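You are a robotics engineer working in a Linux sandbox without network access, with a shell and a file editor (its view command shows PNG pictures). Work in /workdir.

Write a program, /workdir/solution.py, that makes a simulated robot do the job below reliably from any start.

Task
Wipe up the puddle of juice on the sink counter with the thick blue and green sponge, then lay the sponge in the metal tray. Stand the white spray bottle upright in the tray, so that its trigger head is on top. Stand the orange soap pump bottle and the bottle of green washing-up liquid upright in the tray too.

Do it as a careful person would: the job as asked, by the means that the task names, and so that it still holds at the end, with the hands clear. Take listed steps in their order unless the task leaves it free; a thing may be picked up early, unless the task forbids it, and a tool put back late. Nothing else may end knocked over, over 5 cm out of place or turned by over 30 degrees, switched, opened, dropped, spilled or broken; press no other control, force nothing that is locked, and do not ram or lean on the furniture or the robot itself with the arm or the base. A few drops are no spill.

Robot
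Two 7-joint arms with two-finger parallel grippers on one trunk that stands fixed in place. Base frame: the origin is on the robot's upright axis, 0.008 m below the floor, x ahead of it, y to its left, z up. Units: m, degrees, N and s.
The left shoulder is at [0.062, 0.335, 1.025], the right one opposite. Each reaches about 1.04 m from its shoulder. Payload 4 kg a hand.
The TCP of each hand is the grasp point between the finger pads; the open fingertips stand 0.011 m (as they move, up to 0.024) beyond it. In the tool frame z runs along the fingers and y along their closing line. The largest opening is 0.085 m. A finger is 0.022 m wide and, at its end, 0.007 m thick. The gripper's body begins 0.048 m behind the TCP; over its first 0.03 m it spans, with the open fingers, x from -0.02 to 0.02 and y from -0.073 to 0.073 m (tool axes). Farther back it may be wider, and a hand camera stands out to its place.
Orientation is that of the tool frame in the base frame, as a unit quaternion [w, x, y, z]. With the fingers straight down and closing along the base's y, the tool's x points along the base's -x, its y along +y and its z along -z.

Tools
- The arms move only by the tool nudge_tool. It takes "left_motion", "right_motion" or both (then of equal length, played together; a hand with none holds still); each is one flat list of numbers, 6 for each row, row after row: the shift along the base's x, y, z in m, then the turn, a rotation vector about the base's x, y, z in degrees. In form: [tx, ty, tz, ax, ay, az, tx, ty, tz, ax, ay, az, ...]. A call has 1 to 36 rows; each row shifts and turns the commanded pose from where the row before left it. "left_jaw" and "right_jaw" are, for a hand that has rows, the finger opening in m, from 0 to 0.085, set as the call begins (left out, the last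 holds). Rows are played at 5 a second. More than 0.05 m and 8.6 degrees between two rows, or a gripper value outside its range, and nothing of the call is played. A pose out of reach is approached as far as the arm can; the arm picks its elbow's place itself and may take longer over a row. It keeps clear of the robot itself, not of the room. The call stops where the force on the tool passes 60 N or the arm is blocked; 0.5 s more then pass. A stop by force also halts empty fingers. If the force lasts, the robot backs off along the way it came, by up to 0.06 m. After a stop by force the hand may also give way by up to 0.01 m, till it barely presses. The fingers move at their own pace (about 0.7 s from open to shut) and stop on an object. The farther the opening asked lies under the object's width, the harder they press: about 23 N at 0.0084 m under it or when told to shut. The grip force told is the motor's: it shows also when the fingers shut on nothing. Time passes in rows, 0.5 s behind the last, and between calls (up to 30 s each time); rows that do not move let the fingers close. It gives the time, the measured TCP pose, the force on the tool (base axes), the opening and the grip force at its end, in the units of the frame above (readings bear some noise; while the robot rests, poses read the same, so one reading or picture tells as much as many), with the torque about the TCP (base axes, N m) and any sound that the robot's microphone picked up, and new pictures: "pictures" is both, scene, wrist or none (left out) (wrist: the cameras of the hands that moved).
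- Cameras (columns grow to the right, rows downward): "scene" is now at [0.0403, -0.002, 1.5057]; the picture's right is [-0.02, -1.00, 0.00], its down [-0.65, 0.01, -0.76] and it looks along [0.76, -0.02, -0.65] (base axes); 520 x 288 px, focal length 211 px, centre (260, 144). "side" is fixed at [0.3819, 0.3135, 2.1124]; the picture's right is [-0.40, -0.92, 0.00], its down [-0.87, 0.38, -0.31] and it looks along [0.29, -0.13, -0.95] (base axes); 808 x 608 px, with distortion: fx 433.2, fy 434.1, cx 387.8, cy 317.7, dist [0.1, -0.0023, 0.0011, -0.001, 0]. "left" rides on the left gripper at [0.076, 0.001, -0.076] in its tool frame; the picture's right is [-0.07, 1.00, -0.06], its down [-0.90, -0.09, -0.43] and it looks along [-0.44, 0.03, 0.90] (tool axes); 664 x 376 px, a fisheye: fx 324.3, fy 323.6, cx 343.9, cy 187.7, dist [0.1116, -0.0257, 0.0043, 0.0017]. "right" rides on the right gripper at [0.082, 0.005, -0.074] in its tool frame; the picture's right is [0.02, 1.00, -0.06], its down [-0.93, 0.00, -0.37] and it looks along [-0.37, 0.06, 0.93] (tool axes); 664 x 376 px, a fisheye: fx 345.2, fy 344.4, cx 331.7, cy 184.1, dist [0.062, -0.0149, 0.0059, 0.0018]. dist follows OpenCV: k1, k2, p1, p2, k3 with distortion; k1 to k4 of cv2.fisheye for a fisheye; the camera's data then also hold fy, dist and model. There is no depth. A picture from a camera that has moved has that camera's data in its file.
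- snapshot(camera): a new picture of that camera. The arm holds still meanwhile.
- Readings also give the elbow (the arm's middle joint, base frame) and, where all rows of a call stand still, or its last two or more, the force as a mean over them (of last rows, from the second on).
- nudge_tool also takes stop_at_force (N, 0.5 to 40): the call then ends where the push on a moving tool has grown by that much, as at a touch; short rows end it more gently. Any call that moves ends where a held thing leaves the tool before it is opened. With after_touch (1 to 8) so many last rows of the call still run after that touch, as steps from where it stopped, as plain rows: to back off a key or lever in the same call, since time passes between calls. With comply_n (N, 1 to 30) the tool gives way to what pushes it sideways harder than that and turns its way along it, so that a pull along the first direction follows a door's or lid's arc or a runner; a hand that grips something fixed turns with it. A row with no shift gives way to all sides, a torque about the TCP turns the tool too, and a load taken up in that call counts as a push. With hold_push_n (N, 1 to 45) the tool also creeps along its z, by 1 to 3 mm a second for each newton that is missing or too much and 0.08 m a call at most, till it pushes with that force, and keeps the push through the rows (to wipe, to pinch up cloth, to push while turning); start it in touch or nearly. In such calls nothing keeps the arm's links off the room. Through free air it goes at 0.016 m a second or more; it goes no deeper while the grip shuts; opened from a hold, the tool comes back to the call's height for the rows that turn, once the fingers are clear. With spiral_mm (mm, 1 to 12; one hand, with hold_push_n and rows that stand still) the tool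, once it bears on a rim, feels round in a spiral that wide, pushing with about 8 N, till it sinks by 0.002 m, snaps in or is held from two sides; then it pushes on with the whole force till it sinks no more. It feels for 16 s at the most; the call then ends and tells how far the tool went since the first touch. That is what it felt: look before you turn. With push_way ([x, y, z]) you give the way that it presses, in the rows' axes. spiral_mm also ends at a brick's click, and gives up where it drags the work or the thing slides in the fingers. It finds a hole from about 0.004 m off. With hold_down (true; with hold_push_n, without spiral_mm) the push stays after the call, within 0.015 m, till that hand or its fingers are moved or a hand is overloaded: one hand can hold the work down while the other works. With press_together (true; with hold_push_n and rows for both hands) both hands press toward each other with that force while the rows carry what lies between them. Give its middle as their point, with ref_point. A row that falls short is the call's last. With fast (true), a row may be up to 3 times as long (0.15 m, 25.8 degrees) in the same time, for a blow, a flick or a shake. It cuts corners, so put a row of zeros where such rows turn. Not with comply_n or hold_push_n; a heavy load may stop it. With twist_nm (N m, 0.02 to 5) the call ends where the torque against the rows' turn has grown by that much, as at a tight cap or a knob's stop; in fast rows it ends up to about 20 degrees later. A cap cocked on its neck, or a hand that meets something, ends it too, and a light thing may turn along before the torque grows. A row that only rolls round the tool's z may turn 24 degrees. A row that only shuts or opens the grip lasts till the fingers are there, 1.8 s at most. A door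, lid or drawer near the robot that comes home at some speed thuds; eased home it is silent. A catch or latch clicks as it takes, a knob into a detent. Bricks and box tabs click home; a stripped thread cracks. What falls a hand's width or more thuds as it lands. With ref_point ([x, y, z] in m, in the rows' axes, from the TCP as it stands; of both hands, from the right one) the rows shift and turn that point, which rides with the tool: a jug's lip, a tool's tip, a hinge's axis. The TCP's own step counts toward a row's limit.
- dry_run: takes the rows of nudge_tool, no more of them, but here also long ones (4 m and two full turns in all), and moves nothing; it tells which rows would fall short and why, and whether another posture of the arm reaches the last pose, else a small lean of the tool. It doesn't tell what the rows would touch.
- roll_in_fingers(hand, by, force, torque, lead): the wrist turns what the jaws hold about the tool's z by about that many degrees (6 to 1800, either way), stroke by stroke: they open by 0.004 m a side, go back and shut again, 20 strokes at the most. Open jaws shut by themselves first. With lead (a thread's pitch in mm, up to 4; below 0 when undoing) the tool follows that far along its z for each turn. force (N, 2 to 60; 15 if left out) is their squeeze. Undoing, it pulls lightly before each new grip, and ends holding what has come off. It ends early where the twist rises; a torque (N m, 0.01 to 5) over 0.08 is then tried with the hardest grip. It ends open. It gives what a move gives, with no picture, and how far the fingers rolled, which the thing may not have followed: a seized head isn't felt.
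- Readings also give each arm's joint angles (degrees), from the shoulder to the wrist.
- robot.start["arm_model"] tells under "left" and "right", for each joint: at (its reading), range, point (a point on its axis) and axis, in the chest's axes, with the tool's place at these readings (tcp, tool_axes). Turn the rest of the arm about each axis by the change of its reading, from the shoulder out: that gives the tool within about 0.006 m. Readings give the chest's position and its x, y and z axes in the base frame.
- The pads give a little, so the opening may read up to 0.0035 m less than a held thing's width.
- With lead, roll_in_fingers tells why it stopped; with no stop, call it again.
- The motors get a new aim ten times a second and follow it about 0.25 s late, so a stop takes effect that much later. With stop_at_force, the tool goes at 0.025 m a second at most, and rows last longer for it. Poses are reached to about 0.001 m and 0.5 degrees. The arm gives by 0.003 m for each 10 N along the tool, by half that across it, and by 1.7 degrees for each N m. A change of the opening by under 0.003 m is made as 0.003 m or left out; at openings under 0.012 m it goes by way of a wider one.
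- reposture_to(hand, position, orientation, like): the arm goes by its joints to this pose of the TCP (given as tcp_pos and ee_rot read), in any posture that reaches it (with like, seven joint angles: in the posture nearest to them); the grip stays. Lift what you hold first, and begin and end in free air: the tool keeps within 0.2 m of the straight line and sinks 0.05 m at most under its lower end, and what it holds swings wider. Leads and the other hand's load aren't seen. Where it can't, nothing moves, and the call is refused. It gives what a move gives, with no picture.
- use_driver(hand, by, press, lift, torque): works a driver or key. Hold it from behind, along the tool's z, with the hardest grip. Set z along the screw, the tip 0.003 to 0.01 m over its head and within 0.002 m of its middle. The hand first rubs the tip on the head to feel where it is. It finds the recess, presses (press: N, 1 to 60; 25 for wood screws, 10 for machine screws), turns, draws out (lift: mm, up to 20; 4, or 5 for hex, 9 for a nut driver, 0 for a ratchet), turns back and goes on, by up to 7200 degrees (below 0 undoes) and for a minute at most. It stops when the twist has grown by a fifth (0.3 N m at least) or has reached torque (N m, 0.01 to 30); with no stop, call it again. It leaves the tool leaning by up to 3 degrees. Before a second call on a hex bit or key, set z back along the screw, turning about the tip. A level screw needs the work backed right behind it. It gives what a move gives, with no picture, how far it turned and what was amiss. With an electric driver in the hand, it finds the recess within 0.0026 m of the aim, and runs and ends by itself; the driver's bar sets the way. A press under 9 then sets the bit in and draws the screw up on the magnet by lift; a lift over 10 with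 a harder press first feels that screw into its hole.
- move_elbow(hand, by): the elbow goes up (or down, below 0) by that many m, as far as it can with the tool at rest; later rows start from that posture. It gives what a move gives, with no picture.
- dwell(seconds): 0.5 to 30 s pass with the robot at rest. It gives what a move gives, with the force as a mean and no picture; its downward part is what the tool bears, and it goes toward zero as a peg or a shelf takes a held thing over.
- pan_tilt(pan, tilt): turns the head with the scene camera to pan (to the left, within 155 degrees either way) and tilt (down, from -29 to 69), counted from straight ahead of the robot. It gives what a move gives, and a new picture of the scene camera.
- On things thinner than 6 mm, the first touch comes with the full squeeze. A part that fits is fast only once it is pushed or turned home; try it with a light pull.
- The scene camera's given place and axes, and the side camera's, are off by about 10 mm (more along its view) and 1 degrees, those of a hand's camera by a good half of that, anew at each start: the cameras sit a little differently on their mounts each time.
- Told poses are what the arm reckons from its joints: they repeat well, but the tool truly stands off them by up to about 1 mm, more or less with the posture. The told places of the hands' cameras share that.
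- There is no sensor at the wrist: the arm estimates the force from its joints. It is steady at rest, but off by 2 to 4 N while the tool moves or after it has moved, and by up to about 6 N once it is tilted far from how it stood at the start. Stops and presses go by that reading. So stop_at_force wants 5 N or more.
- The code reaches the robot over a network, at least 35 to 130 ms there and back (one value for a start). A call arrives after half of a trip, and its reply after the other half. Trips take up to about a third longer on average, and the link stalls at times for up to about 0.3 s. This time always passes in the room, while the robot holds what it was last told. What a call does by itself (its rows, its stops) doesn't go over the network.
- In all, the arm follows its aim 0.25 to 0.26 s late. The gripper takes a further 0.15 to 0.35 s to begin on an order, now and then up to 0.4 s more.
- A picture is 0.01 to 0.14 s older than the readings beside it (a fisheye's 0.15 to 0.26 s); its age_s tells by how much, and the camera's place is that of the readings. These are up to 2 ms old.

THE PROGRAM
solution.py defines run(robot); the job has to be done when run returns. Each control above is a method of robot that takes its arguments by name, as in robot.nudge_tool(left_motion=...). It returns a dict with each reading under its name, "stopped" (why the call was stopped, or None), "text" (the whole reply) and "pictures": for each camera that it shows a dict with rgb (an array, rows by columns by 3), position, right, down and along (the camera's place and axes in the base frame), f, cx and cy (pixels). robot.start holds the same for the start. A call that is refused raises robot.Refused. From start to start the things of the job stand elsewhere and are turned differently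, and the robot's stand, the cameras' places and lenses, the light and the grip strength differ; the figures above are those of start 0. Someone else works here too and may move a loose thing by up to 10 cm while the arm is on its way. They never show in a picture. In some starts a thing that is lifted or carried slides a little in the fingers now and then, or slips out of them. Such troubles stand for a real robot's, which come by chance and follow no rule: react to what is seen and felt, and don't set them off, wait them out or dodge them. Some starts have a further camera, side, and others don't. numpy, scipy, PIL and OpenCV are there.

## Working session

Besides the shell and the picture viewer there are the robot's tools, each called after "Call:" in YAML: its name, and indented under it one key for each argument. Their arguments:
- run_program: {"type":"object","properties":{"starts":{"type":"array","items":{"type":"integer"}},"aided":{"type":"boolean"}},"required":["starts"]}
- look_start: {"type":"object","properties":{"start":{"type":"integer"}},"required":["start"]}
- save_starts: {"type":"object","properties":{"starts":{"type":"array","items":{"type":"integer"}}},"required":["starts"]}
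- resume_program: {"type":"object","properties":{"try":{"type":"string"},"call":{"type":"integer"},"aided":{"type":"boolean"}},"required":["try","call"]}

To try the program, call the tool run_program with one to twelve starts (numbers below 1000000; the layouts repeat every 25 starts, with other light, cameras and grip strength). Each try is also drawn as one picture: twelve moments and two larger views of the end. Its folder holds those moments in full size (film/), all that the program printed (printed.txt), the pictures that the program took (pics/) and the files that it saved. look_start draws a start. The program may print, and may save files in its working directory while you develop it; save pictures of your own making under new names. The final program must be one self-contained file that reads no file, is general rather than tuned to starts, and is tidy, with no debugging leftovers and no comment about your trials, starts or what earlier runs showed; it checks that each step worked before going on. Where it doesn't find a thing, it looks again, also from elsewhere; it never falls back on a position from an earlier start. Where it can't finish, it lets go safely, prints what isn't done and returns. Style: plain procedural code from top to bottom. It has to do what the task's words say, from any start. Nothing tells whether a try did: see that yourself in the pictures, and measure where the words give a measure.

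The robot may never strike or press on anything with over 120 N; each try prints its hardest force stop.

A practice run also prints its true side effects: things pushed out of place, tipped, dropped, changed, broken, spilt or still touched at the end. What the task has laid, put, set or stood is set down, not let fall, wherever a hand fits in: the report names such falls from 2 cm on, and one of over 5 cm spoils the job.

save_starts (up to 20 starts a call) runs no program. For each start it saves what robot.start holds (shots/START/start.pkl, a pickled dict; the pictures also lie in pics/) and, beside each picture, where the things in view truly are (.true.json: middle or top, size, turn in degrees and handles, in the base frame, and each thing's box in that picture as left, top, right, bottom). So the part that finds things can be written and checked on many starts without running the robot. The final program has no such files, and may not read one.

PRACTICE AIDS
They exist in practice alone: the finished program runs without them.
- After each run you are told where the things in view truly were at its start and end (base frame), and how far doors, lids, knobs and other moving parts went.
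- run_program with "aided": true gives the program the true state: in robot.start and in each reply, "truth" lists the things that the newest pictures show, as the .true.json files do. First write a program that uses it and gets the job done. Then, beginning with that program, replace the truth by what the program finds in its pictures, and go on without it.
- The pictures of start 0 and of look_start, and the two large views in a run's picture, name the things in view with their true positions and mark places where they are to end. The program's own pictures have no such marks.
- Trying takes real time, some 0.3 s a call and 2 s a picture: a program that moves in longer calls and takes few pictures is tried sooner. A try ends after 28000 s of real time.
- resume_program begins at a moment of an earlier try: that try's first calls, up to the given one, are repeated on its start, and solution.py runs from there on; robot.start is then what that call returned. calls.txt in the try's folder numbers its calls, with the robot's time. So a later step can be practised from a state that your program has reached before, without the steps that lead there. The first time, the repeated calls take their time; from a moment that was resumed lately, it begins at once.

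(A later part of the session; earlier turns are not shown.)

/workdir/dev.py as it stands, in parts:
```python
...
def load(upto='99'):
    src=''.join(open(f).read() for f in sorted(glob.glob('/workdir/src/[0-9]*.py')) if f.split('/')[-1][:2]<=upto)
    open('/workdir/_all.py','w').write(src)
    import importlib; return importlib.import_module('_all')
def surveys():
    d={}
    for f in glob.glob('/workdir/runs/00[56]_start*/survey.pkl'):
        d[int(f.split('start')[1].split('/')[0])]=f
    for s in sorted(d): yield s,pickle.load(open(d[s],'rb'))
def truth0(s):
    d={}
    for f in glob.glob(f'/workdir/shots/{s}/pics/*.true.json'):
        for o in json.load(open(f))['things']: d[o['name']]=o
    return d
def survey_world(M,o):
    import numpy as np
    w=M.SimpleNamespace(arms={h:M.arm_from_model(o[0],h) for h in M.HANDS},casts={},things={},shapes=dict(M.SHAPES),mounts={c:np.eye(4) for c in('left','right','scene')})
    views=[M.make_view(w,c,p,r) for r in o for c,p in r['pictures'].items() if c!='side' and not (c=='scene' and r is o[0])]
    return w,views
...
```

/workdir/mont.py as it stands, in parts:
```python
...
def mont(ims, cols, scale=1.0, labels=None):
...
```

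View /workdir/v/a.png

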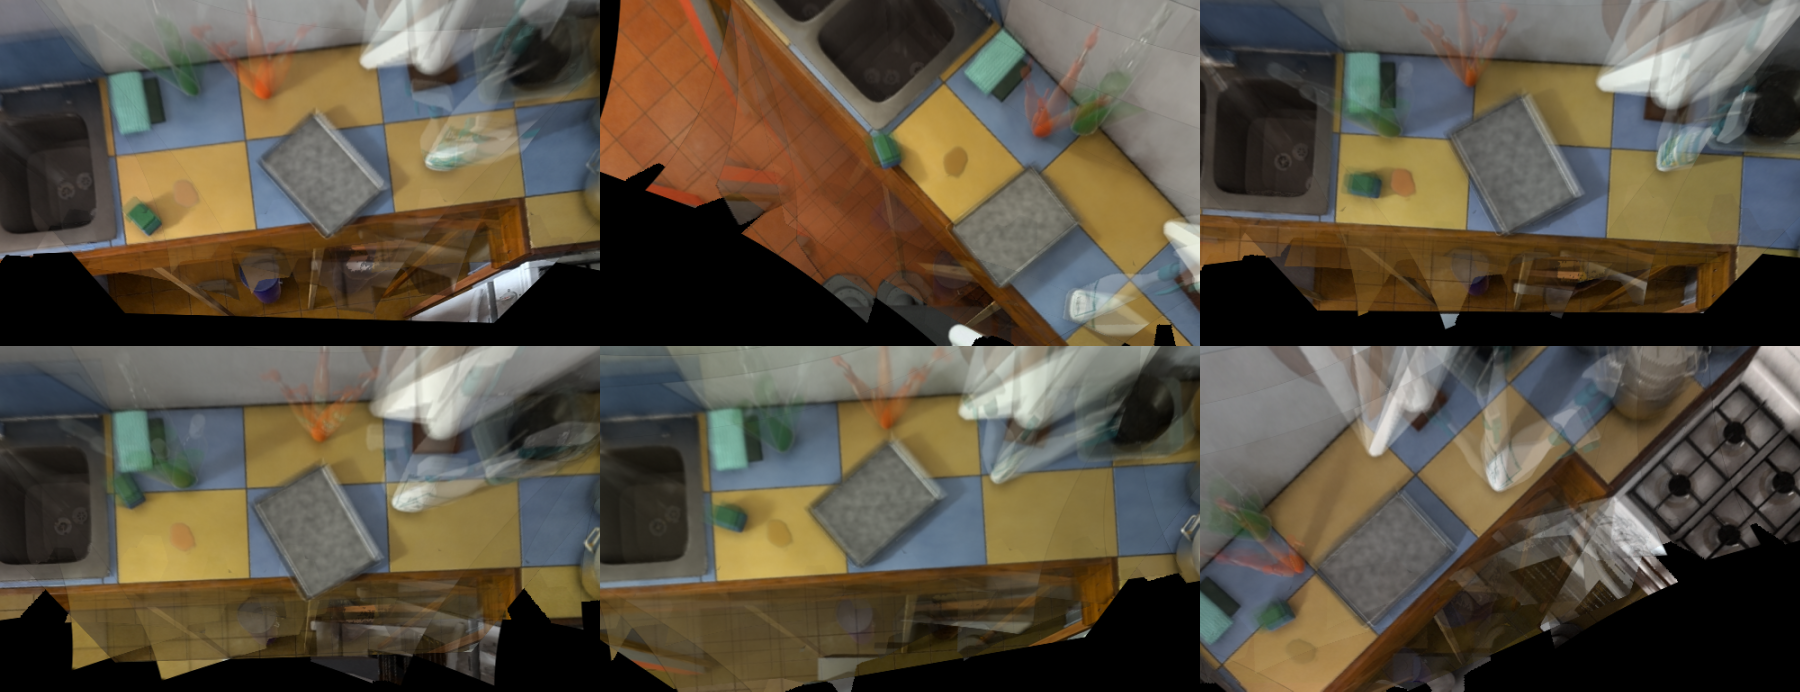

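```bash
cd /workdir && ls -la . src && cat src/10_geometry.py src/15_shapes.py
```

```text
.:
total 108
drwxr-xr-x  8 agent agent  4096 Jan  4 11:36 .
drwxr-xr-x 22 root  root   4096 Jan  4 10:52 ..
-rw-r--r--  1 agent agent 18735 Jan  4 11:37 _all.py
-rw-r--r--  1 agent agent 11650 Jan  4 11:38 cal.pkl
-rw-r--r--  1 agent agent   992 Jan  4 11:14 camlib.py
-rw-r--r--  1 agent agent  2033 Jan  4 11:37 dev.py
-rw-r--r--  1 agent agent  1128 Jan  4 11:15 exp_head.py
-rw-r--r--  1 agent agent  1704 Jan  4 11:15 kin.py
-rw-r--r--  1 agent agent   856 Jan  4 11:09 mont.py
drwxr-xr-x  2 agent agent  4096 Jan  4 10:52 pics
-rw-r--r--  1 agent agent  1211 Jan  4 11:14 rect.py
drwxr-xr-x 24 agent agent  4096 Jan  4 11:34 runs
drwxr-xr-x 22 agent agent  4096 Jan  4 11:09 shots
-rw-r--r--  1 agent agent  2751 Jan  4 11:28 solution.py
drwxr-xr-x  2 agent agent  4096 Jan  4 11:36 src
drwxr-xr-x  3 agent agent  4096 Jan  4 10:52 start0
-rw-r--r--  1 agent agent  1261 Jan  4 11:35 t1.py
-rw-r--r--  1 agent agent   820 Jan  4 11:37 t2.py
-rw-r--r--  1 agent agent   664 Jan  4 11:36 t3.py
-rw-r--r--  1 agent agent  1659 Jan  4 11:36 t4.py
drwxr-xr-x  2 agent agent  4096 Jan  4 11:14 v

src:
total 32
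drwxr-xr-x 2 agent agent 4096 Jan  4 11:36 .
drwxr-xr-x 8 agent agent 4096 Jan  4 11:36 ..
-rw-r--r-- 1 agent agent 3622 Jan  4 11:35 10_geometry.py
-rw-r--r-- 1 agent agent 2911 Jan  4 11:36 15_shapes.py
-rw-r--r-- 1 agent agent 2495 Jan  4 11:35 20_robot.py
-rw-r--r-- 1 agent agent 9707 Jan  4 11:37 30_camera.py
"""Wipes up the puddle with the sponge and puts the sponge and three bottles into the tray.

The things are found by fitting simple solid models to the colours in the pictures. Every
move is planned against those models, and every step is checked by sight or touch.
Poses are 4 x 4 matrices in the base frame; lengths are in metres, angles in degrees.
"""
from types import SimpleNamespace

import cv2
import numpy as np
from scipy import ndimage, optimize
from scipy.spatial.transform import Rotation

HANDS = ("left", "right")
SIDE = {"left": 1, "right": -1}
OTHER = {"left": "right", "right": "left"}
SPONGE, TRAY = "sponge", "tray"
SPRAY, SOAP, LIQUID = "spray bottle", "soap bottle", "washing-up liquid"
BOTTLES = (SPRAY, SOAP, LIQUID)
UP = np.array([0.0, 0.0, 1.0])
OPEN = 0.085


# ---------------------------------------------------------------- geometry

def pose(position=(0, 0, 0), axes=np.eye(3)):
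    """One pose or a stack of poses from positions and rotation matrices."""
    position, axes = np.asarray(position, float), np.asarray(axes, float)
    result = np.zeros(np.broadcast_shapes(position.shape[:-1], axes.shape[:-2]) + (4, 4))
    result[..., :3, :3], result[..., :3, 3], result[..., 3, 3] = axes, position, 1
    return result


def turn(vector):
    return Rotation.from_rotvec(vector, degrees=True).as_matrix()


def turn_about_z(angle):
    return turn(np.multiply.outer(angle, UP))


def turn_between(first, second):
    """The rotation vector that turns the first pose into the second."""
    return Rotation.from_matrix(second[:3, :3] @ first[:3, :3].T).as_rotvec(degrees=True)


def transform(poses, points):
    return np.asarray(points) @ np.swapaxes(poses[..., :3, :3], -1, -2) + poses[..., None, :3, 3]


def shifted(poses, shift):
    return pose(poses[..., :3, 3] + shift, poses[..., :3, :3])


def blend(first, second, shares):
    """Poses on the straight way from one pose to another."""
    shares = np.asarray(shares, float)[:, None]
    return pose(first[:3, 3] + shares * (second[:3, 3] - first[:3, 3]),
                turn(shares * turn_between(first, second)) @ first[:3, :3])


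def heading_of(vector):
    return np.degrees(np.arctan2(vector[..., 1], vector[..., 0]))


def direction(heading):
    return turn_about_z(heading)[..., 0]


def wrap(angle):
    return (angle + 180) % 360 - 180


def length(vectors):
    return np.linalg.norm(vectors, axis=-1)


def tilt_of(thing_pose):
    return np.degrees(np.arccos(np.clip(thing_pose[2, 2], -1, 1)))


def tool_axes(heading, pitch):
    """Fingers along a heading and pitched down, closing level, with the camera on top."""
    level = np.array([[0, 0, 1], [0, -1, 0], [1, 0, 0]], float)
    return turn_about_z(heading) @ turn(np.multiply.outer(pitch, [0, 1, 0])) @ level


def grid(*axes):
    return np.stack(np.meshgrid(*axes, indexing="ij"), -1).reshape(-1, len(axes)).astype(float)


def climb(score, start, steps, rounds):
    """Pattern search for a maximum; the steps are halved in each round."""
    best = np.array(start, float)
    top = score(best)
    for halvings in range(rounds):
        for _ in range(12):
            before = best
            for move in np.diag(steps) / 2 ** halvings:
                for trial in (best + move, best - move):
                    value = score(trial)
                    if value > top:
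                        best, top = trial, value
                        break
            if best is before:
                break
            value = score(2 * best - before)
            if value > top:
                best, top = 2 * best - before, value
    return best, top


# ---------------------------------------------------------------- shapes of the things
# A shape is a list of convex parts (colour, corner points). Its origin is the middle of its
# foot, z points to its top and x lies along its broad side.

def ovals(*rings):
    """Points of a solid with oval sections, each given as height, half width and half depth."""
    around = direction(np.arange(0, 360, 22.5))
    return np.concatenate([around * (wide, deep, 0) + UP * height for height, wide, deep in rings])


def cylinder(low, high, radius):
    return ovals((low, radius, radius), (high, radius, radius))


def slab(half_depth, *outline):
    return np.array([(x, y, z) for x, z in outline for y in (-half_depth, half_depth)])


def block(half_length, half_width, low, high, rounding):
    around = direction(np.arange(15, 360, 30))
    outline = np.sign(around) * (half_length - rounding, half_width - rounding, 0) + around * rounding
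    return np.r_[outline + UP * low, outline + UP * high]


def liquid_shape(level):
    return [("green", ovals((0.002, 0.04, 0.023), (0.01, 0.042, 0.0248), (level, 0.042, 0.0248))),
            ("clear", ovals((level, 0.044, 0.0265), (0.12, 0.044, 0.0265), (0.135, 0.04, 0.024),
                            (0.176, 0.0135, 0.0135))),
            ("cap", cylinder(0.176, 0.203, 0.015))]


SHAPES = {
    SPONGE: [("foam", block(0.045, 0.03, 0, 0.023, 0.005)),
             ("green", block(0.045, 0.03, 0.024, 0.032, 0.005))],
    SPRAY: [("label", ovals((0, 0.048, 0.026), (0.008, 0.0515, 0.029), (0.1, 0.052, 0.029))),
            ("white", ovals((0.1, 0.052, 0.029), (0.115, 0.049, 0.028), (0.13, 0.042, 0.025),
                            (0.183, 0.0138, 0.0138))),
            ("white", cylinder(0.183, 0.208, 0.0135)),
            ("teal", cylinder(0.208, 0.227, 0.016)),
            ("teal", cylinder(0.227, 0.24, 0.0105)),
            ("teal", slab(0.0075, (0.031, 0.244), (0.039, 0.246), (0.045, 0.222), (0.038, 0.222))),
            ("teal", slab(0.0075, (0.045, 0.222), (0.038, 0.222), (0.036, 0.203), (0.042, 0.203))),
            ("teal", slab(0.008, (0.045, 0.252), (0.058, 0.252), (0.058, 0.268), (0.045, 0.268))),
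            ("white", slab(0.012, (0.045, 0.248), (0.045, 0.27), (-0.022, 0.268), (-0.032, 0.258),
                           (-0.02, 0.238), (0.015, 0.24))),
            ("white", slab(0.012, (-0.032, 0.258), (-0.04, 0.233), (-0.035, 0.227), (-0.02, 0.238)))],
    SOAP: [("orange", ovals((0, 0.026, 0.017), (0.008, 0.0305, 0.0205), (0.058, 0.033, 0.0225),
                            (0.102, 0.0245, 0.018), (0.12, 0.013, 0.013))),
           ("orange", cylinder(0.12, 0.138, 0.013)),
           ("clear", cylinder(0.138, 0.162, 0.004)),
           ("orange", cylinder(0.162, 0.172, 0.012)),
           ("orange", slab(0.0035, (0, 0.164), (0.038, 0.164), (0.038, 0.171), (0, 0.171)) @ turn_about_z(127))],
    LIQUID: liquid_shape(0.09),
}
```

```bash
cd /workdir && cat src/20_robot.py src/30_camera.py
```

```text
# ---------------------------------------------------------------- the robot's body

def tool_pose(reading, hand):
    w, x, y, z = reading[hand + "_ee_rot"]
    return pose(reading[hand + "_tcp_pos"], Rotation.from_quat([x, y, z, w]).as_matrix())


def arm_from_model(start, hand):
    model, chest = start["arm_model"][hand], np.array(start["chest position"])
    arm = SimpleNamespace(at=np.array(model["at"]), limits=np.array(model["range"]),
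                          points=chest + model["point"], axes=np.array(model["axis"]),
                          tool=pose(chest + model["tcp"], np.transpose(model["tool_axes"])))
    tool, points, axes = forward(arm, np.zeros(7))
    arm.shoulder = np.array([*points[0, :2], points[1, 2]])
    arm.upper, arm.fore, arm.hand = np.diff([*points[1::2, 2], tool[2, 3]])
    arm.signs = np.sign(axes.sum(1))
    return arm


def forward(arm, joints):
    """The tool pose, and a point and the axis of each joint."""
    chain, points, axes = np.eye(4), [], []
    for point, axis, spin in zip(arm.points, arm.axes, turn(arm.axes * (joints - arm.at)[:, None])):
        points.append(chain[:3, :3] @ point + chain[:3, 3])
        axes.append(chain[:3, :3] @ axis)
        chain = chain @ pose(point - spin @ point, spin)
    return chain @ arm.tool, np.array(points), np.array(axes)


def fingertip(opening):
    """How far the fingertips stand beyond the TCP; the fingers swing on links."""
    return 0.057 * np.sqrt(1 - (opening / 0.114 - 0.094) ** 2) - 0.0323


def hand_boxes(opening):
    """The hand as boxes (lowest and highest corner) in the tool frame; the pads come first."""
    half, tip = opening / 2, fingertip(opening)
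    finger = [[(-0.011, half, tip - 0.0375), (0.011, half + 0.0075, tip)],
              [(-0.008, half, tip - 0.04), (0.008, half + 0.014, tip - 0.01)],
              [(-0.0195, half, tip - 0.055), (0.0195, half + 0.014, tip - 0.038)],
              [(-0.014, half + 0.01, -0.08), (0.014, half + 0.032, tip - 0.044)]]
    boxes = [np.sort(np.array(box) * (1, side, 1), 0) for box in finger for side in (1, -1)]
    boxes += [[(-0.02, -0.05, -0.08), (0.02, 0.05, -0.048)],
              [(-0.02, -0.07, -0.11), (0.02, 0.07, -0.056)],
              [(-0.038, -0.043, -0.15), (0.038, 0.043, -0.072)],
              [(0.03, -0.025, -0.115), (0.105, 0.025, -0.062)],
              [(0.03, -0.05, -0.175), (0.085, 0.05, -0.135)],
              [(-0.044, -0.044, -0.35), (0.044, 0.044, -0.14)]]
    return np.array(boxes)


# ---------------------------------------------------------------- cameras

def project(view, points):
    """Pixel positions of base-frame points."""
    x, y, z = np.moveaxis((points - view.pose[:3, 3]) @ view.pose[:3, :3], -1, 0)
    radius = np.hypot(x, y) + 1e-9
    scale = np.interp(np.arctan2(radius, z), view.angles, view.radii) / radius
    return np.stack([x * scale, y * scale], -1) * view.focal + view.centre


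def rays(view, pixels):
    """Unit directions of pixels in the camera's own frame."""
    flat = (pixels - view.centre) / view.focal
    radius = length(flat)[..., None] + 1e-9
    angle = np.interp(radius, view.radii, view.angles)
    return np.concatenate([flat / radius * np.sin(angle), np.cos(angle)], -1)


def sample(image, pixels):
    """Image values at pixel positions, zero outside the picture."""
    flat = np.float32(pixels).reshape(-1, 2)
    rows = np.pad(flat, ((0, -len(flat) % 512), (0, 0))).reshape(-1, 512, 2)
    values = cv2.remap(image, rows, None, cv2.INTER_LINEAR).reshape((-1,) + image.shape[2:])
    return values[:len(flat)].reshape(pixels.shape[:-1] + image.shape[2:])


def fill_hull(image, pixels, value):
    cv2.fillConvexPoly(image, cv2.convexHull(np.int32(np.round(pixels * 16))), value, cv2.LINE_8, 4)


def make_view(world, camera, picture, reading):
    """A picture together with its lens, its place and the robot's state."""
    angles = np.linspace(0, 1.5, 300)
    if picture.get("model") == "fisheye":
        radii = angles * np.polyval([*picture["dist"][::-1], 1], angles ** 2)
    else:
        radii = np.tan(angles)
    told = pose(picture["position"], np.c_[picture["right"], picture["down"], picture["along"]])
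    return SimpleNamespace(camera=camera, rgb=np.asarray(picture["rgb"], np.uint8), reading=reading,
                           told=told, pose=told @ world.mounts[camera], angles=angles, radii=radii,
                           focal=np.array([picture["f"], picture.get("fy", picture["f"])]),
                           centre=np.array([picture["cx"], picture["cy"]]) - 0.5)


def robot_mask(world, view):
    """True where the robot's own arms hide the room."""
    mask = np.zeros(view.rgb.shape[:2], np.uint8)
    ball = grid(*[(-1, 0, 1)] * 3)
    ball = 0.058 * ball / np.maximum(length(ball), 1)[:, None]
    for hand in HANDS:
        boxes = hand_boxes(view.reading[hand + "_width"])[:8 if hand == view.camera else None]
        solids = [transform(tool_pose(view.reading, hand), grid(*box.T)) for box in boxes]
        joints = forward(world.arms[hand], np.array(view.reading[hand + "_joint angles"]))[1]
        for first, second in zip(joints[[0, 1, 3]], joints[[1, 3, 5]]):
            stops = np.linspace(first, second, 6)
            solids += [np.r_[ball + a, ball + b] for a, b in zip(stops, stops[1:])]
        for solid in solids:
            solid = solid[(solid - view.pose[:3, 3]) @ view.pose[:3, 2] > 0.01]
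            if len(solid):
                fill_hull(mask, project(view, solid), 1)
    return cv2.dilate(mask, np.ones((7, 7), np.uint8)) > 0


def locate_camera_by_fingers(views):
    """The shift of a hand camera, in its own axes, that lays the pads' edges onto the pictures."""
    first = views[0]
    (_, inner, back), (top, outer, tip) = hand_boxes(first.reading[first.camera + "_width"])[0]
    edges = [[(top, outer, back), (top, outer, tip)], [(top, outer, tip), (top, inner, tip)],
             [(top, inner, back), (top, inner, tip)], [(top, inner, tip), (-top, inner, tip)],
             [(-top, inner, tip), (-top, inner, back)]]
    points = np.array([np.linspace(a, b, 14)[1:-1] * (1, side, 1) for a, b in edges for side in (1, -1)])
    points = transform(tool_pose(first.reading, first.camera), points)
    images = [np.log(cv2.GaussianBlur(np.float32(view.rgb), (0, 0), 1) + 20) for view in views]

    def contrast(shifts):
        pixels = project(first, points - (np.atleast_2d(shifts) @ first.pose[:3, :3].T)[:, None, None])
        across = np.gradient(pixels, axis=-2)[..., ::-1] * (1, -1)
        across *= 1.5 / length(across)[..., None]
        pixels, across = pixels.reshape(len(pixels), -1, 2), across.reshape(len(pixels), -1, 2)
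        steps = [length(sample(image, pixels + across) - sample(image, pixels - across)) for image in images]
        inside = pixels[..., 1] < first.rgb.shape[0] - 3
        return (np.sqrt(np.mean(steps, 0)) * inside).sum(1) / (inside.sum(1) + 10)

    shifts = grid(*[np.arange(-0.012, 0.0121, 0.001)] * 2, np.arange(-0.018, 0.0181, 0.002))
    start = shifts[np.argmax(contrast(shifts))]
    return climb(lambda shift: contrast(shift)[0], start, [0.0005, 0.0005, 0.001], 3)[0]


def ramp(values, zero, one):
    return np.clip((values - zero) / (one - zero), 0, 1)


def chroma(view):
    """The logarithms of red over green and of blue over green."""
    logs = np.log(cv2.GaussianBlur(np.float32(view.rgb), (0, 0), 0.7) + 8)
    return logs[..., ::2] - logs[..., 1:2]


def colour_cast(views):
    """The chroma that grey things have in these pictures."""
    values = np.concatenate([chroma(view)[(view.rgb.min(2) > 70) & (view.rgb.max(2) < 250)] for view in views])
    cast = np.zeros(2, np.float32)
    for reach in (0.16, 0.12, 0.08, 0.08):
        near = length(values - cast) < reach
        if near.any():
            cast = np.median(values[near], 0)
    return cast


def classify(world, view):
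    """Gives the view its map, from 0 to 1, of each colour."""
    red, blue = np.moveaxis(chroma(view) - world.casts[view.camera], -1, 0)
    view.hidden = robot_mask(world, view) | (view.rgb.max(2) < 8)
    bright = cv2.GaussianBlur(np.float32(view.rgb.max(2)), (0, 0), 0.7)
    slope = blue / np.maximum(-red, 0.01)
    grey = ramp(np.hypot(red, blue), 0.2, 0.08)
    white = grey * ramp(bright, 60, 190)
    teal = ramp(-red, 0.15, 0.45) * ramp(abs(slope), 0.45, 0.25)
    view.colours = {
        "grey": grey, "white": white, "teal": teal,
        "label": np.maximum(white, ramp(-red, 0.03, 0.12) * ramp(slope, 0.45, 0.25)),
        "orange": ramp(red, 0.28, 0.55) * ramp(bright, 60, 130),
        "green": ramp(-red - 0.38 * blue, 0.1, 0.3) * ramp(-blue, 0.02, 0.16) * ramp(-slope, 0.2, 0.4),
        "blue": ramp(blue - red, 0.1, 0.28) * ramp(slope, 0.3, 0.5) * ramp(-red, 0, 0.06),
        "yellow": ramp(-blue, 0.12, 0.3) * ramp(red, 0, 0.06) * ramp(red, 0.38, 0.3)}
    view.colours["foam"] = 0.6 * view.colours["blue"]
    view.colours["cap"] = 0.35 + 0.2 * grey
    view.colours["clear"] = np.full_like(grey, 0.5)
    return view


def align_on_tiles(world, views):
    """Finds the counter's height, and the cameras' small turns, at which all pictures show
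    the same pattern of tiles."""
    area = grid(np.arange(-0.1, 1.3, 0.006), np.arange(-1.1, 1.1, 0.006))
    layers = []
    for view in views:
        yellow, blue = view.colours["yellow"], view.colours["blue"]
        layers.append(np.dstack([yellow - blue, yellow + blue]) * ~view.hidden[..., None])

    def disagreement(images, poses, points):
        seen = np.array([sample(image, project(SimpleNamespace(**dict(vars(view), pose=place)), points))
                         for view, image, place in zip(views, images, poses)])
        sign, weight = seen[..., 0] / (seen[..., 1] + 0.01), ramp(seen[..., 1], 0.5, 0.7)
        mean = (sign * weight).sum(0) / (weight.sum(0) + 1e-6)
        return (sign - mean) * weight, mean, weight

    def mounts(values):
        result = {"scene": pose(0.008 * values[6:9], turn(0.7 * values[9:12]))}
        for hand, spin in zip(HANDS, (values[:3], values[3:6])):
            view = next(view for view in views if view.camera == hand)
            fingers = (np.linalg.inv(view.told) @ tool_pose(view.reading, hand))[:3, 3]
            result[hand] = pose(fingers, turn(0.4 * spin)) @ pose(-fingers) @ world.mounts[hand]
        return result

    def at_height(points, height):
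        return np.c_[points, np.full(len(points), height)]

    def misses(values):
        trial = mounts(values)
        poses = [view.told @ trial[view.camera] for view in views]
        return disagreement(images, poses, at_height(borders, height + 0.03 * values[12]))[0].ravel()

    images = [cv2.GaussianBlur(layer, (0, 0), view.focal[0] / 90) for view, layer in zip(views, layers)]
    poses = [view.pose for view in views]
    height = min(np.arange(0.78, 1.06, 0.01),
                 key=lambda z: np.sum(disagreement(images, poses, at_height(area[::5], z))[0] ** 2))
    _, mean, weight = disagreement(images, poses, at_height(area, height))
    borders = area[(abs(mean) < 0.85) & (weight.sum(0) > 1.9)]
    values = np.zeros(13)
    for spread in (0.6, 0.4, 0.3, 0.2, 0.2, 0.2, 0.2):
        errors = misses(values)
        slopes = np.array([(misses(values + step) - misses(values - step)) / 0.4 for step in 0.2 * np.eye(13)])
        weighted = slopes / (1 + (errors / spread) ** 2)
        values -= np.linalg.solve(weighted @ slopes.T + 0.5 * np.eye(13), weighted @ errors + 0.5 * values)
    world.mounts, world.height = mounts(values), height + 0.03 * values[12]
    return values


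def calibrate(world, views):
    """Finds each camera's colour cast and its seat on its mount, and the counter's height."""
    for camera in world.mounts:
        own = [view for view in views if view.camera == camera]
        world.casts[camera] = colour_cast(own)
        if camera in HANDS:
            world.mounts[camera] = pose(locate_camera_by_fingers(own))
    for view in views:
        view.pose = view.told @ world.mounts[view.camera]
        classify(world, view)
    values = align_on_tiles(world, views)
    for view in views:
        view.pose = view.told @ world.mounts[view.camera]
    return values
```

```bash
cd /workdir && cat dev.py t2.py kin.py exp_head.py solution.py mont.py
```

```text
import glob,pickle,json,sys,time
from mont import mont
def load(upto='99'):
    src=''.join(open(f).read() for f in sorted(glob.glob('/workdir/src/[0-9]*.py')) if f.split('/')[-1][:2]<=upto)
    open('/workdir/_all.py','w').write(src)
    import importlib; return importlib.import_module('_all')
def surveys():
    d={}
    for f in glob.glob('/workdir/runs/00[56]_start*/survey.pkl'):
        d[int(f.split('start')[1].split('/')[0])]=f
    for s in sorted(d): yield s,pickle.load(open(d[s],'rb'))
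def truth0(s):
    d={}
    for f in glob.glob(f'/workdir/shots/{s}/pics/*.true.json'):
        for o in json.load(open(f))['things']: d[o['name']]=o
    return d
def survey_world(M,o):
    import numpy as np
    w=M.SimpleNamespace(arms={h:M.arm_from_model(o[0],h) for h in M.HANDS},casts={},things={},shapes=dict(M.SHAPES),mounts={c:np.eye(4) for c in('left','right','scene')})
    views=[M.make_view(w,c,p,r) for r in o for c,p in r['pictures'].items() if c!='side' and not (c=='scene' and r is o[0])]
    return w,views
def true_poses(M,things):
    import numpy as np
    d={o['name']:o for o in things} if isinstance(things,list) else things; out={}
    for n,k in(('spray bottle',M.SPRAY),('hand soap bottle',M.SOAP),('washing-up liquid bottle',M.LIQUID),('baking tray',M.TRAY)):
        if n in d:
            o=d[n]; yaw=o['yaw']+(180 if k==M.SPRAY else 0)
            if k==M.SPRAY and 'spray bottle trigger' in d and o['tilt']<30:
                t=np.array(d['spray bottle trigger']['centre'])-o['centre']
                if abs(M.wrap(M.heading_of(t)-yaw))>90: yaw+=180
            p=np.array(o['centre'])-[0,0,o['size'][2]/2]
            if k==M.SPRAY: p=p-0.003*M.direction(yaw)
            out[k]=M.pose(p,M.turn_about_z(yaw))
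    if 'sponge' in d:
        o=d['sponge']; c=np.array(o['corners'])[:,:2]; a,b=c[1]-c[0]+c[2]-c[3],c[2]-c[1]+c[3]-c[0]
        e=a if np.linalg.norm(a)>np.linalg.norm(b) else b
        out[M.SPONGE]=M.pose(np.array(o['centre'])-[0,0,0.0165],M.turn_about_z(M.heading_of(e)))
    return out
from dev import *; M=load(); from _all import *
np.set_printoptions(precision=1,suppress=True,linewidth=200)
ims=[];tops=[];cal={}
for s,o in surveys():
    w,views=survey_world(M,o); t=time.time()
    v=calibrate(w,views); cal[s]=(w.mounts,w.casts,w.height)
    z0=truth0(s)['baking tray']['foot_top_z'][0]
    print(s,round((w.height-z0)*1000,1),v,[c*100 for c in w.casts.values()],round(time.time()-t,1))
    if s in(0,1,5,9,16,18):
        g=grid(np.arange(1.25,0.1,-0.003),np.arange(1,-1,-0.003),[w.height]); acc=0;W=0
        for vw in views[2:]:
            px=project(vw,g); k=sample(np.float32(~vw.hidden),px)[:,None]; acc=acc+k*sample(vw.rgb,px); W=W+k
        ims.append((acc/(W+1e-6)).reshape(384,-1,3)[...,::-1].astype(np.uint8))
pickle.dump(cal,open('cal.pkl','wb'))
cv2.imwrite('v/a.png',mont(ims,3,0.9))
import numpy as np, pickle, re
from scipy.spatial.transform import Rotation as Rot
def rodr(a,t):
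    K=np.array([[0,-a[2],a[1]],[a[2],0,-a[0]],[-a[1],a[0],0]]); return np.eye(3)+np.sin(t)*K+(1-np.cos(t))*K@K
def fk(m,q,chest=np.array([0,0,1.0248])):
    R=np.eye(3); t=np.zeros(3); P=[];A=[]
    for p,a,d in zip(np.array(m['point']),np.array(m['axis']),np.radians(np.array(q)-m['at'])):
        a=a/np.linalg.norm(a)
        P.append(R@p+t); A.append(R@a); Q=rodr(a,d); t=t+R@(p-Q@p); R=R@Q
    return R@m['tcp']+t+chest, R@np.array(m['tool_axes']).T, np.array(P)+chest, np.array(A)
def track(m,q,p1,R1,w=np.ones(7),n=40):
    q=np.array(q,float); p0,R0,_,_=fk(m,q); rv=Rot.from_matrix(R1@R0.T).as_rotvec()
    for s in list(np.linspace(0,1,n+1)[1:])+[1,1]:
        p,R,P,A=fk(m,q); e=np.r_[p0+s*(p1-p0)-p, Rot.from_matrix(Rot.from_rotvec(s*rv).as_matrix()@R0@R.T).as_rotvec()]
        J=np.r_[np.cross(A,p-P).T,A.T]*w
        q+=np.degrees(w*(J.T@np.linalg.solve(J@J.T+1e-5*np.eye(6),e)))
    return q
if __name__=='__main__':
    np.set_printoptions(precision=1,suppress=True,linewidth=200)
    s=pickle.load(open('shots/0/start.pkl','rb'))
    last={'left':[-4.8,-14.2,22.6,67,-14.8,85.6,24.5],'right':[-1.4,-14.4,24.3,66.7,-13.2,85.7,23.3]}
    for l in open('runs/002_start0/printed.txt'):
        if '->' in l and l[:4] in('left','righ'):
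            h=l.split()[0]; g=re.findall(r'\[[^\]]*\]',l); q=eval(g[2]); m=s['arm_model'][h]
            p,R,P,A=fk(m,q); qq=track(m,last[h],p,R)
            print(h,(p-eval(g[1]))*1000,np.array(q),qq-q,(fk(m,qq)[2][3]-P[3])*100); last[h]=q
    np.set_printoptions(precision=4)
    for h in('left','right'):
        print(fk(s['arm_model'][h],np.zeros(7)))
import numpy as np, pickle, time, os
from scipy.spatial.transform import Rotation as Rot

def rot_of(q): return Rot.from_quat([q[1],q[2],q[3],q[0]]).as_matrix()
def quat_of(R):
    q=Rot.from_matrix(R).as_quat(); return [float(q[3]),float(q[0]),float(q[1]),float(q[2])]
def tool(head,pitch,roll=0):
    h,p=np.radians([head,pitch])
    z=np.array([np.cos(h)*np.cos(p),np.sin(h)*np.cos(p),-np.sin(p)])
    y=np.array([np.sin(h),-np.cos(h),0]); x=np.cross(y,z)
    return np.c_[x,y,z]@Rot.from_euler('z',roll,degrees=True).as_matrix()
S={}
def move(robot,hand,p,R,**kw):
    r=S['r']; p0=np.array(r[hand+'_tcp_pos']); R0=rot_of(r[hand+'_ee_rot'])
    d=np.array(p)-p0; w=Rot.from_matrix(R@R0.T).as_rotvec(degrees=True)
    n=int(max(np.linalg.norm(d)/0.045,np.linalg.norm(w)/8,0))+1
    t=time.time()
    r=robot.nudge_tool(**{hand+'_motion':[float(v) for v in np.tile(np.r_[d,w]/n,n)]},**kw)
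    S['r']=r
    print(hand,np.round(p,3),'->',r[hand+'_tcp_pos'],r[hand+'_force'],r[hand+'_moment'],r[hand+'_width'],r[hand+'_grip_force'],[ (k,r[k]) for k in r if k not in robot.start],r['stopped'],round(time.time()-t,1))
    return r
import numpy as np, pickle, time, os
from scipy.spatial.transform import Rotation as Rot

def rot_of(q): return Rot.from_quat([q[1],q[2],q[3],q[0]]).as_matrix()
def quat_of(R):
    q=Rot.from_matrix(R).as_quat(); return [float(q[3]),float(q[0]),float(q[1]),float(q[2])]
def tool(head,pitch,roll=0):
    h,p=np.radians([head,pitch])
    z=np.array([np.cos(h)*np.cos(p),np.sin(h)*np.cos(p),-np.sin(p)])
    y=np.array([np.sin(h),-np.cos(h),0]); x=np.cross(y,z)
    return np.c_[x,y,z]@Rot.from_euler('z',roll,degrees=True).as_matrix()
S={}
def move(robot,hand,p,R,**kw):
    r=S['r']; p0=np.array(r[hand+'_tcp_pos']); R0=rot_of(r[hand+'_ee_rot'])
    d=np.array(p)-p0; w=Rot.from_matrix(R@R0.T).as_rotvec(degrees=True)
    n=int(max(np.linalg.norm(d)/0.045,np.linalg.norm(w)/8,0))+1
    t=time.time()
    r=robot.nudge_tool(**{hand+'_motion':[float(v) for v in np.tile(np.r_[d,w]/n,n)]},**kw)
    S['r']=r
    if 0: print(hand,np.round(p,3),'->',r[hand+'_tcp_pos'],r[hand+'_force'],r[hand+'_moment'],r[hand+'_width'],r[hand+'_grip_force'],[ (k,r[k]) for k in r if k not in robot.start],r['stopped'],round(time.time()-t,1))
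    return r

def both(robot,goals,**kw):
    r=S['r']; D={}
    for h,(p,R) in goals.items():
        D[h]=np.r_[np.array(p)-r[h+'_tcp_pos'],Rot.from_matrix(R@rot_of(r[h+'_ee_rot']).T).as_rotvec(degrees=True)]
    n=int(max(max(np.linalg.norm(d[:3])/0.045,np.linalg.norm(d[3:])/8) for d in D.values()))+1
    S['r']=robot.nudge_tool(**{h+'_motion':[float(v) for v in np.tile(d/n,n)] for h,d in D.items()},**kw)
    e=[np.linalg.norm(np.array(S['r'][h+'_tcp_pos'])-goals[h][0]) for h in goals]
    if max(e)>0.005: print('short',e)
    return S['r']
def run(robot):
    S['r']=r=robot.start; out=[r]
    sh={'left':np.array([0.06,0.33,1.025]),'right':np.array([0.06,-0.33,1.025])}
    g={}
    for h in sh:
        p=np.array(r[h+'_tcp_pos'])-sh[h]; ax=np.cross(p,[0,0,1]); Q=Rot.from_rotvec(ax/np.linalg.norm(ax)*0.35).as_matrix()
        g[h]=(sh[h]+Q@p,Q@rot_of(r[h+'_ee_rot']))
    both(robot,g)
    pan=r['head pan, tilt'][0]
    def pose(h,az,head,pitch,d=0.36,z=1.45):
        return sh[h]*[1,1,0]+[d*np.cos(np.radians(az)),d*np.sin(np.radians(az)),z],tool(head,pitch)
    for h,s in(('left',1),('right',-1)):
        p,R=pose(h,pan+s*25,pan-s*5,36)
        S['r']=robot.reposture_to(hand=h,position=list(map(float,p)),orientation=quat_of(R),like=[-s*(pan+s*25),-20,0,70,0,70,0])
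    r=robot.pan_tilt(pan=pan,tilt=40); S['r']=r; out.append(r)
    out.append(both(robot,{h:pose(h,pan+s*25,pan-s*5,36) for h,s in(('left',1),('right',-1))},pictures='wrist'))
    out.append(both(robot,{h:pose(h,pan-s*15,pan-s*5,48,0.5,1.42) for h,s in(('left',1),('right',-1))},pictures='wrist'))
    pickle.dump(out,open('survey.pkl','wb'))
import cv2, numpy as np, sys
def mont(ims, cols, scale=1.0, labels=None):
    ims=[cv2.resize(i,None,fx=scale,fy=scale,interpolation=cv2.INTER_AREA if scale<1 else cv2.INTER_CUBIC) for i in ims]
    h=max(i.shape[0] for i in ims); w=max(i.shape[1] for i in ims)
    rows=(len(ims)+cols-1)//cols
    o=np.zeros((rows*h,cols*w,3),np.uint8)
    for k,i in enumerate(ims):
        i=i.copy()
        if labels: 
            cv2.putText(i,str(labels[k]),(4,16),0,0.5,(0,0,0),3); cv2.putText(i,str(labels[k]),(4,16),0,0.5,(0,255,255),1)
        o[k//cols*h:k//cols*h+i.shape[0],k%cols*w:k%cols*w+i.shape[1]]=i
    return o
if __name__=='__main__':
    out,cols,scale=sys.argv[1],int(sys.argv[2]),float(sys.argv[3])
    fs=sys.argv[4:]
    cv2.imwrite(out,mont([cv2.imread(f) for f in fs],cols,scale,[f.replace('/pics','').replace('.png','')[-28:] for f in fs]))
```

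```bash
cd /workdir && cat > t5.py <<'EOF'
from dev import *; M=load(); from _all import *
import sys
S=dict(surveys())
for s in map(int,sys.argv[1:]):
    w,views=survey_world(M,S[s])
    cv2.imwrite(f'v/s{s}.png',mont([v.rgb[...,::-1] for v in views[1:]],3,1.0,[v.camera for v in views[1:]]))
EOF
python3 t5.py 0 5; python3 -c "
from dev import *
for k,v in truth0(5).items(): print(k,{a:b for a,b in v.items() if a not in('name','box')})"
```

```text
sponge {'centre': [0.627, 0.445, 0.929], 'corners': [[0.649, 0.396, 0.915], [0.664, 0.484, 0.915], [0.605, 0.494, 0.929], [0.59, 0.406, 0.941]], 'top_z': 0.944}
baking tray {'centre': [0.691, -0.042, 0.926], 'size': [0.382, 0.276, 0.027], 'yaw': -152.0, 'tilt': 0, 'foot_top_z': [0.912, 0.94]}
spray bottle {'centre': [0.73, -0.549, 1.047], 'size': [0.111, 0.058, 0.27], 'yaw': 166.0, 'tilt': 0, 'foot_top_z': [0.912, 1.182]}
hand soap bottle {'centre': [0.986, 0.096, 0.981], 'size': [0.066, 0.045, 0.138], 'yaw': 170.0, 'tilt': 0, 'foot_top_z': [0.912, 1.05]}
washing-up liquid bottle {'centre': [0.814, 0.367, 1.014], 'size': [0.088, 0.053, 0.203], 'yaw': -92.0, 'tilt': 0, 'foot_top_z': [0.912, 1.115]}
```

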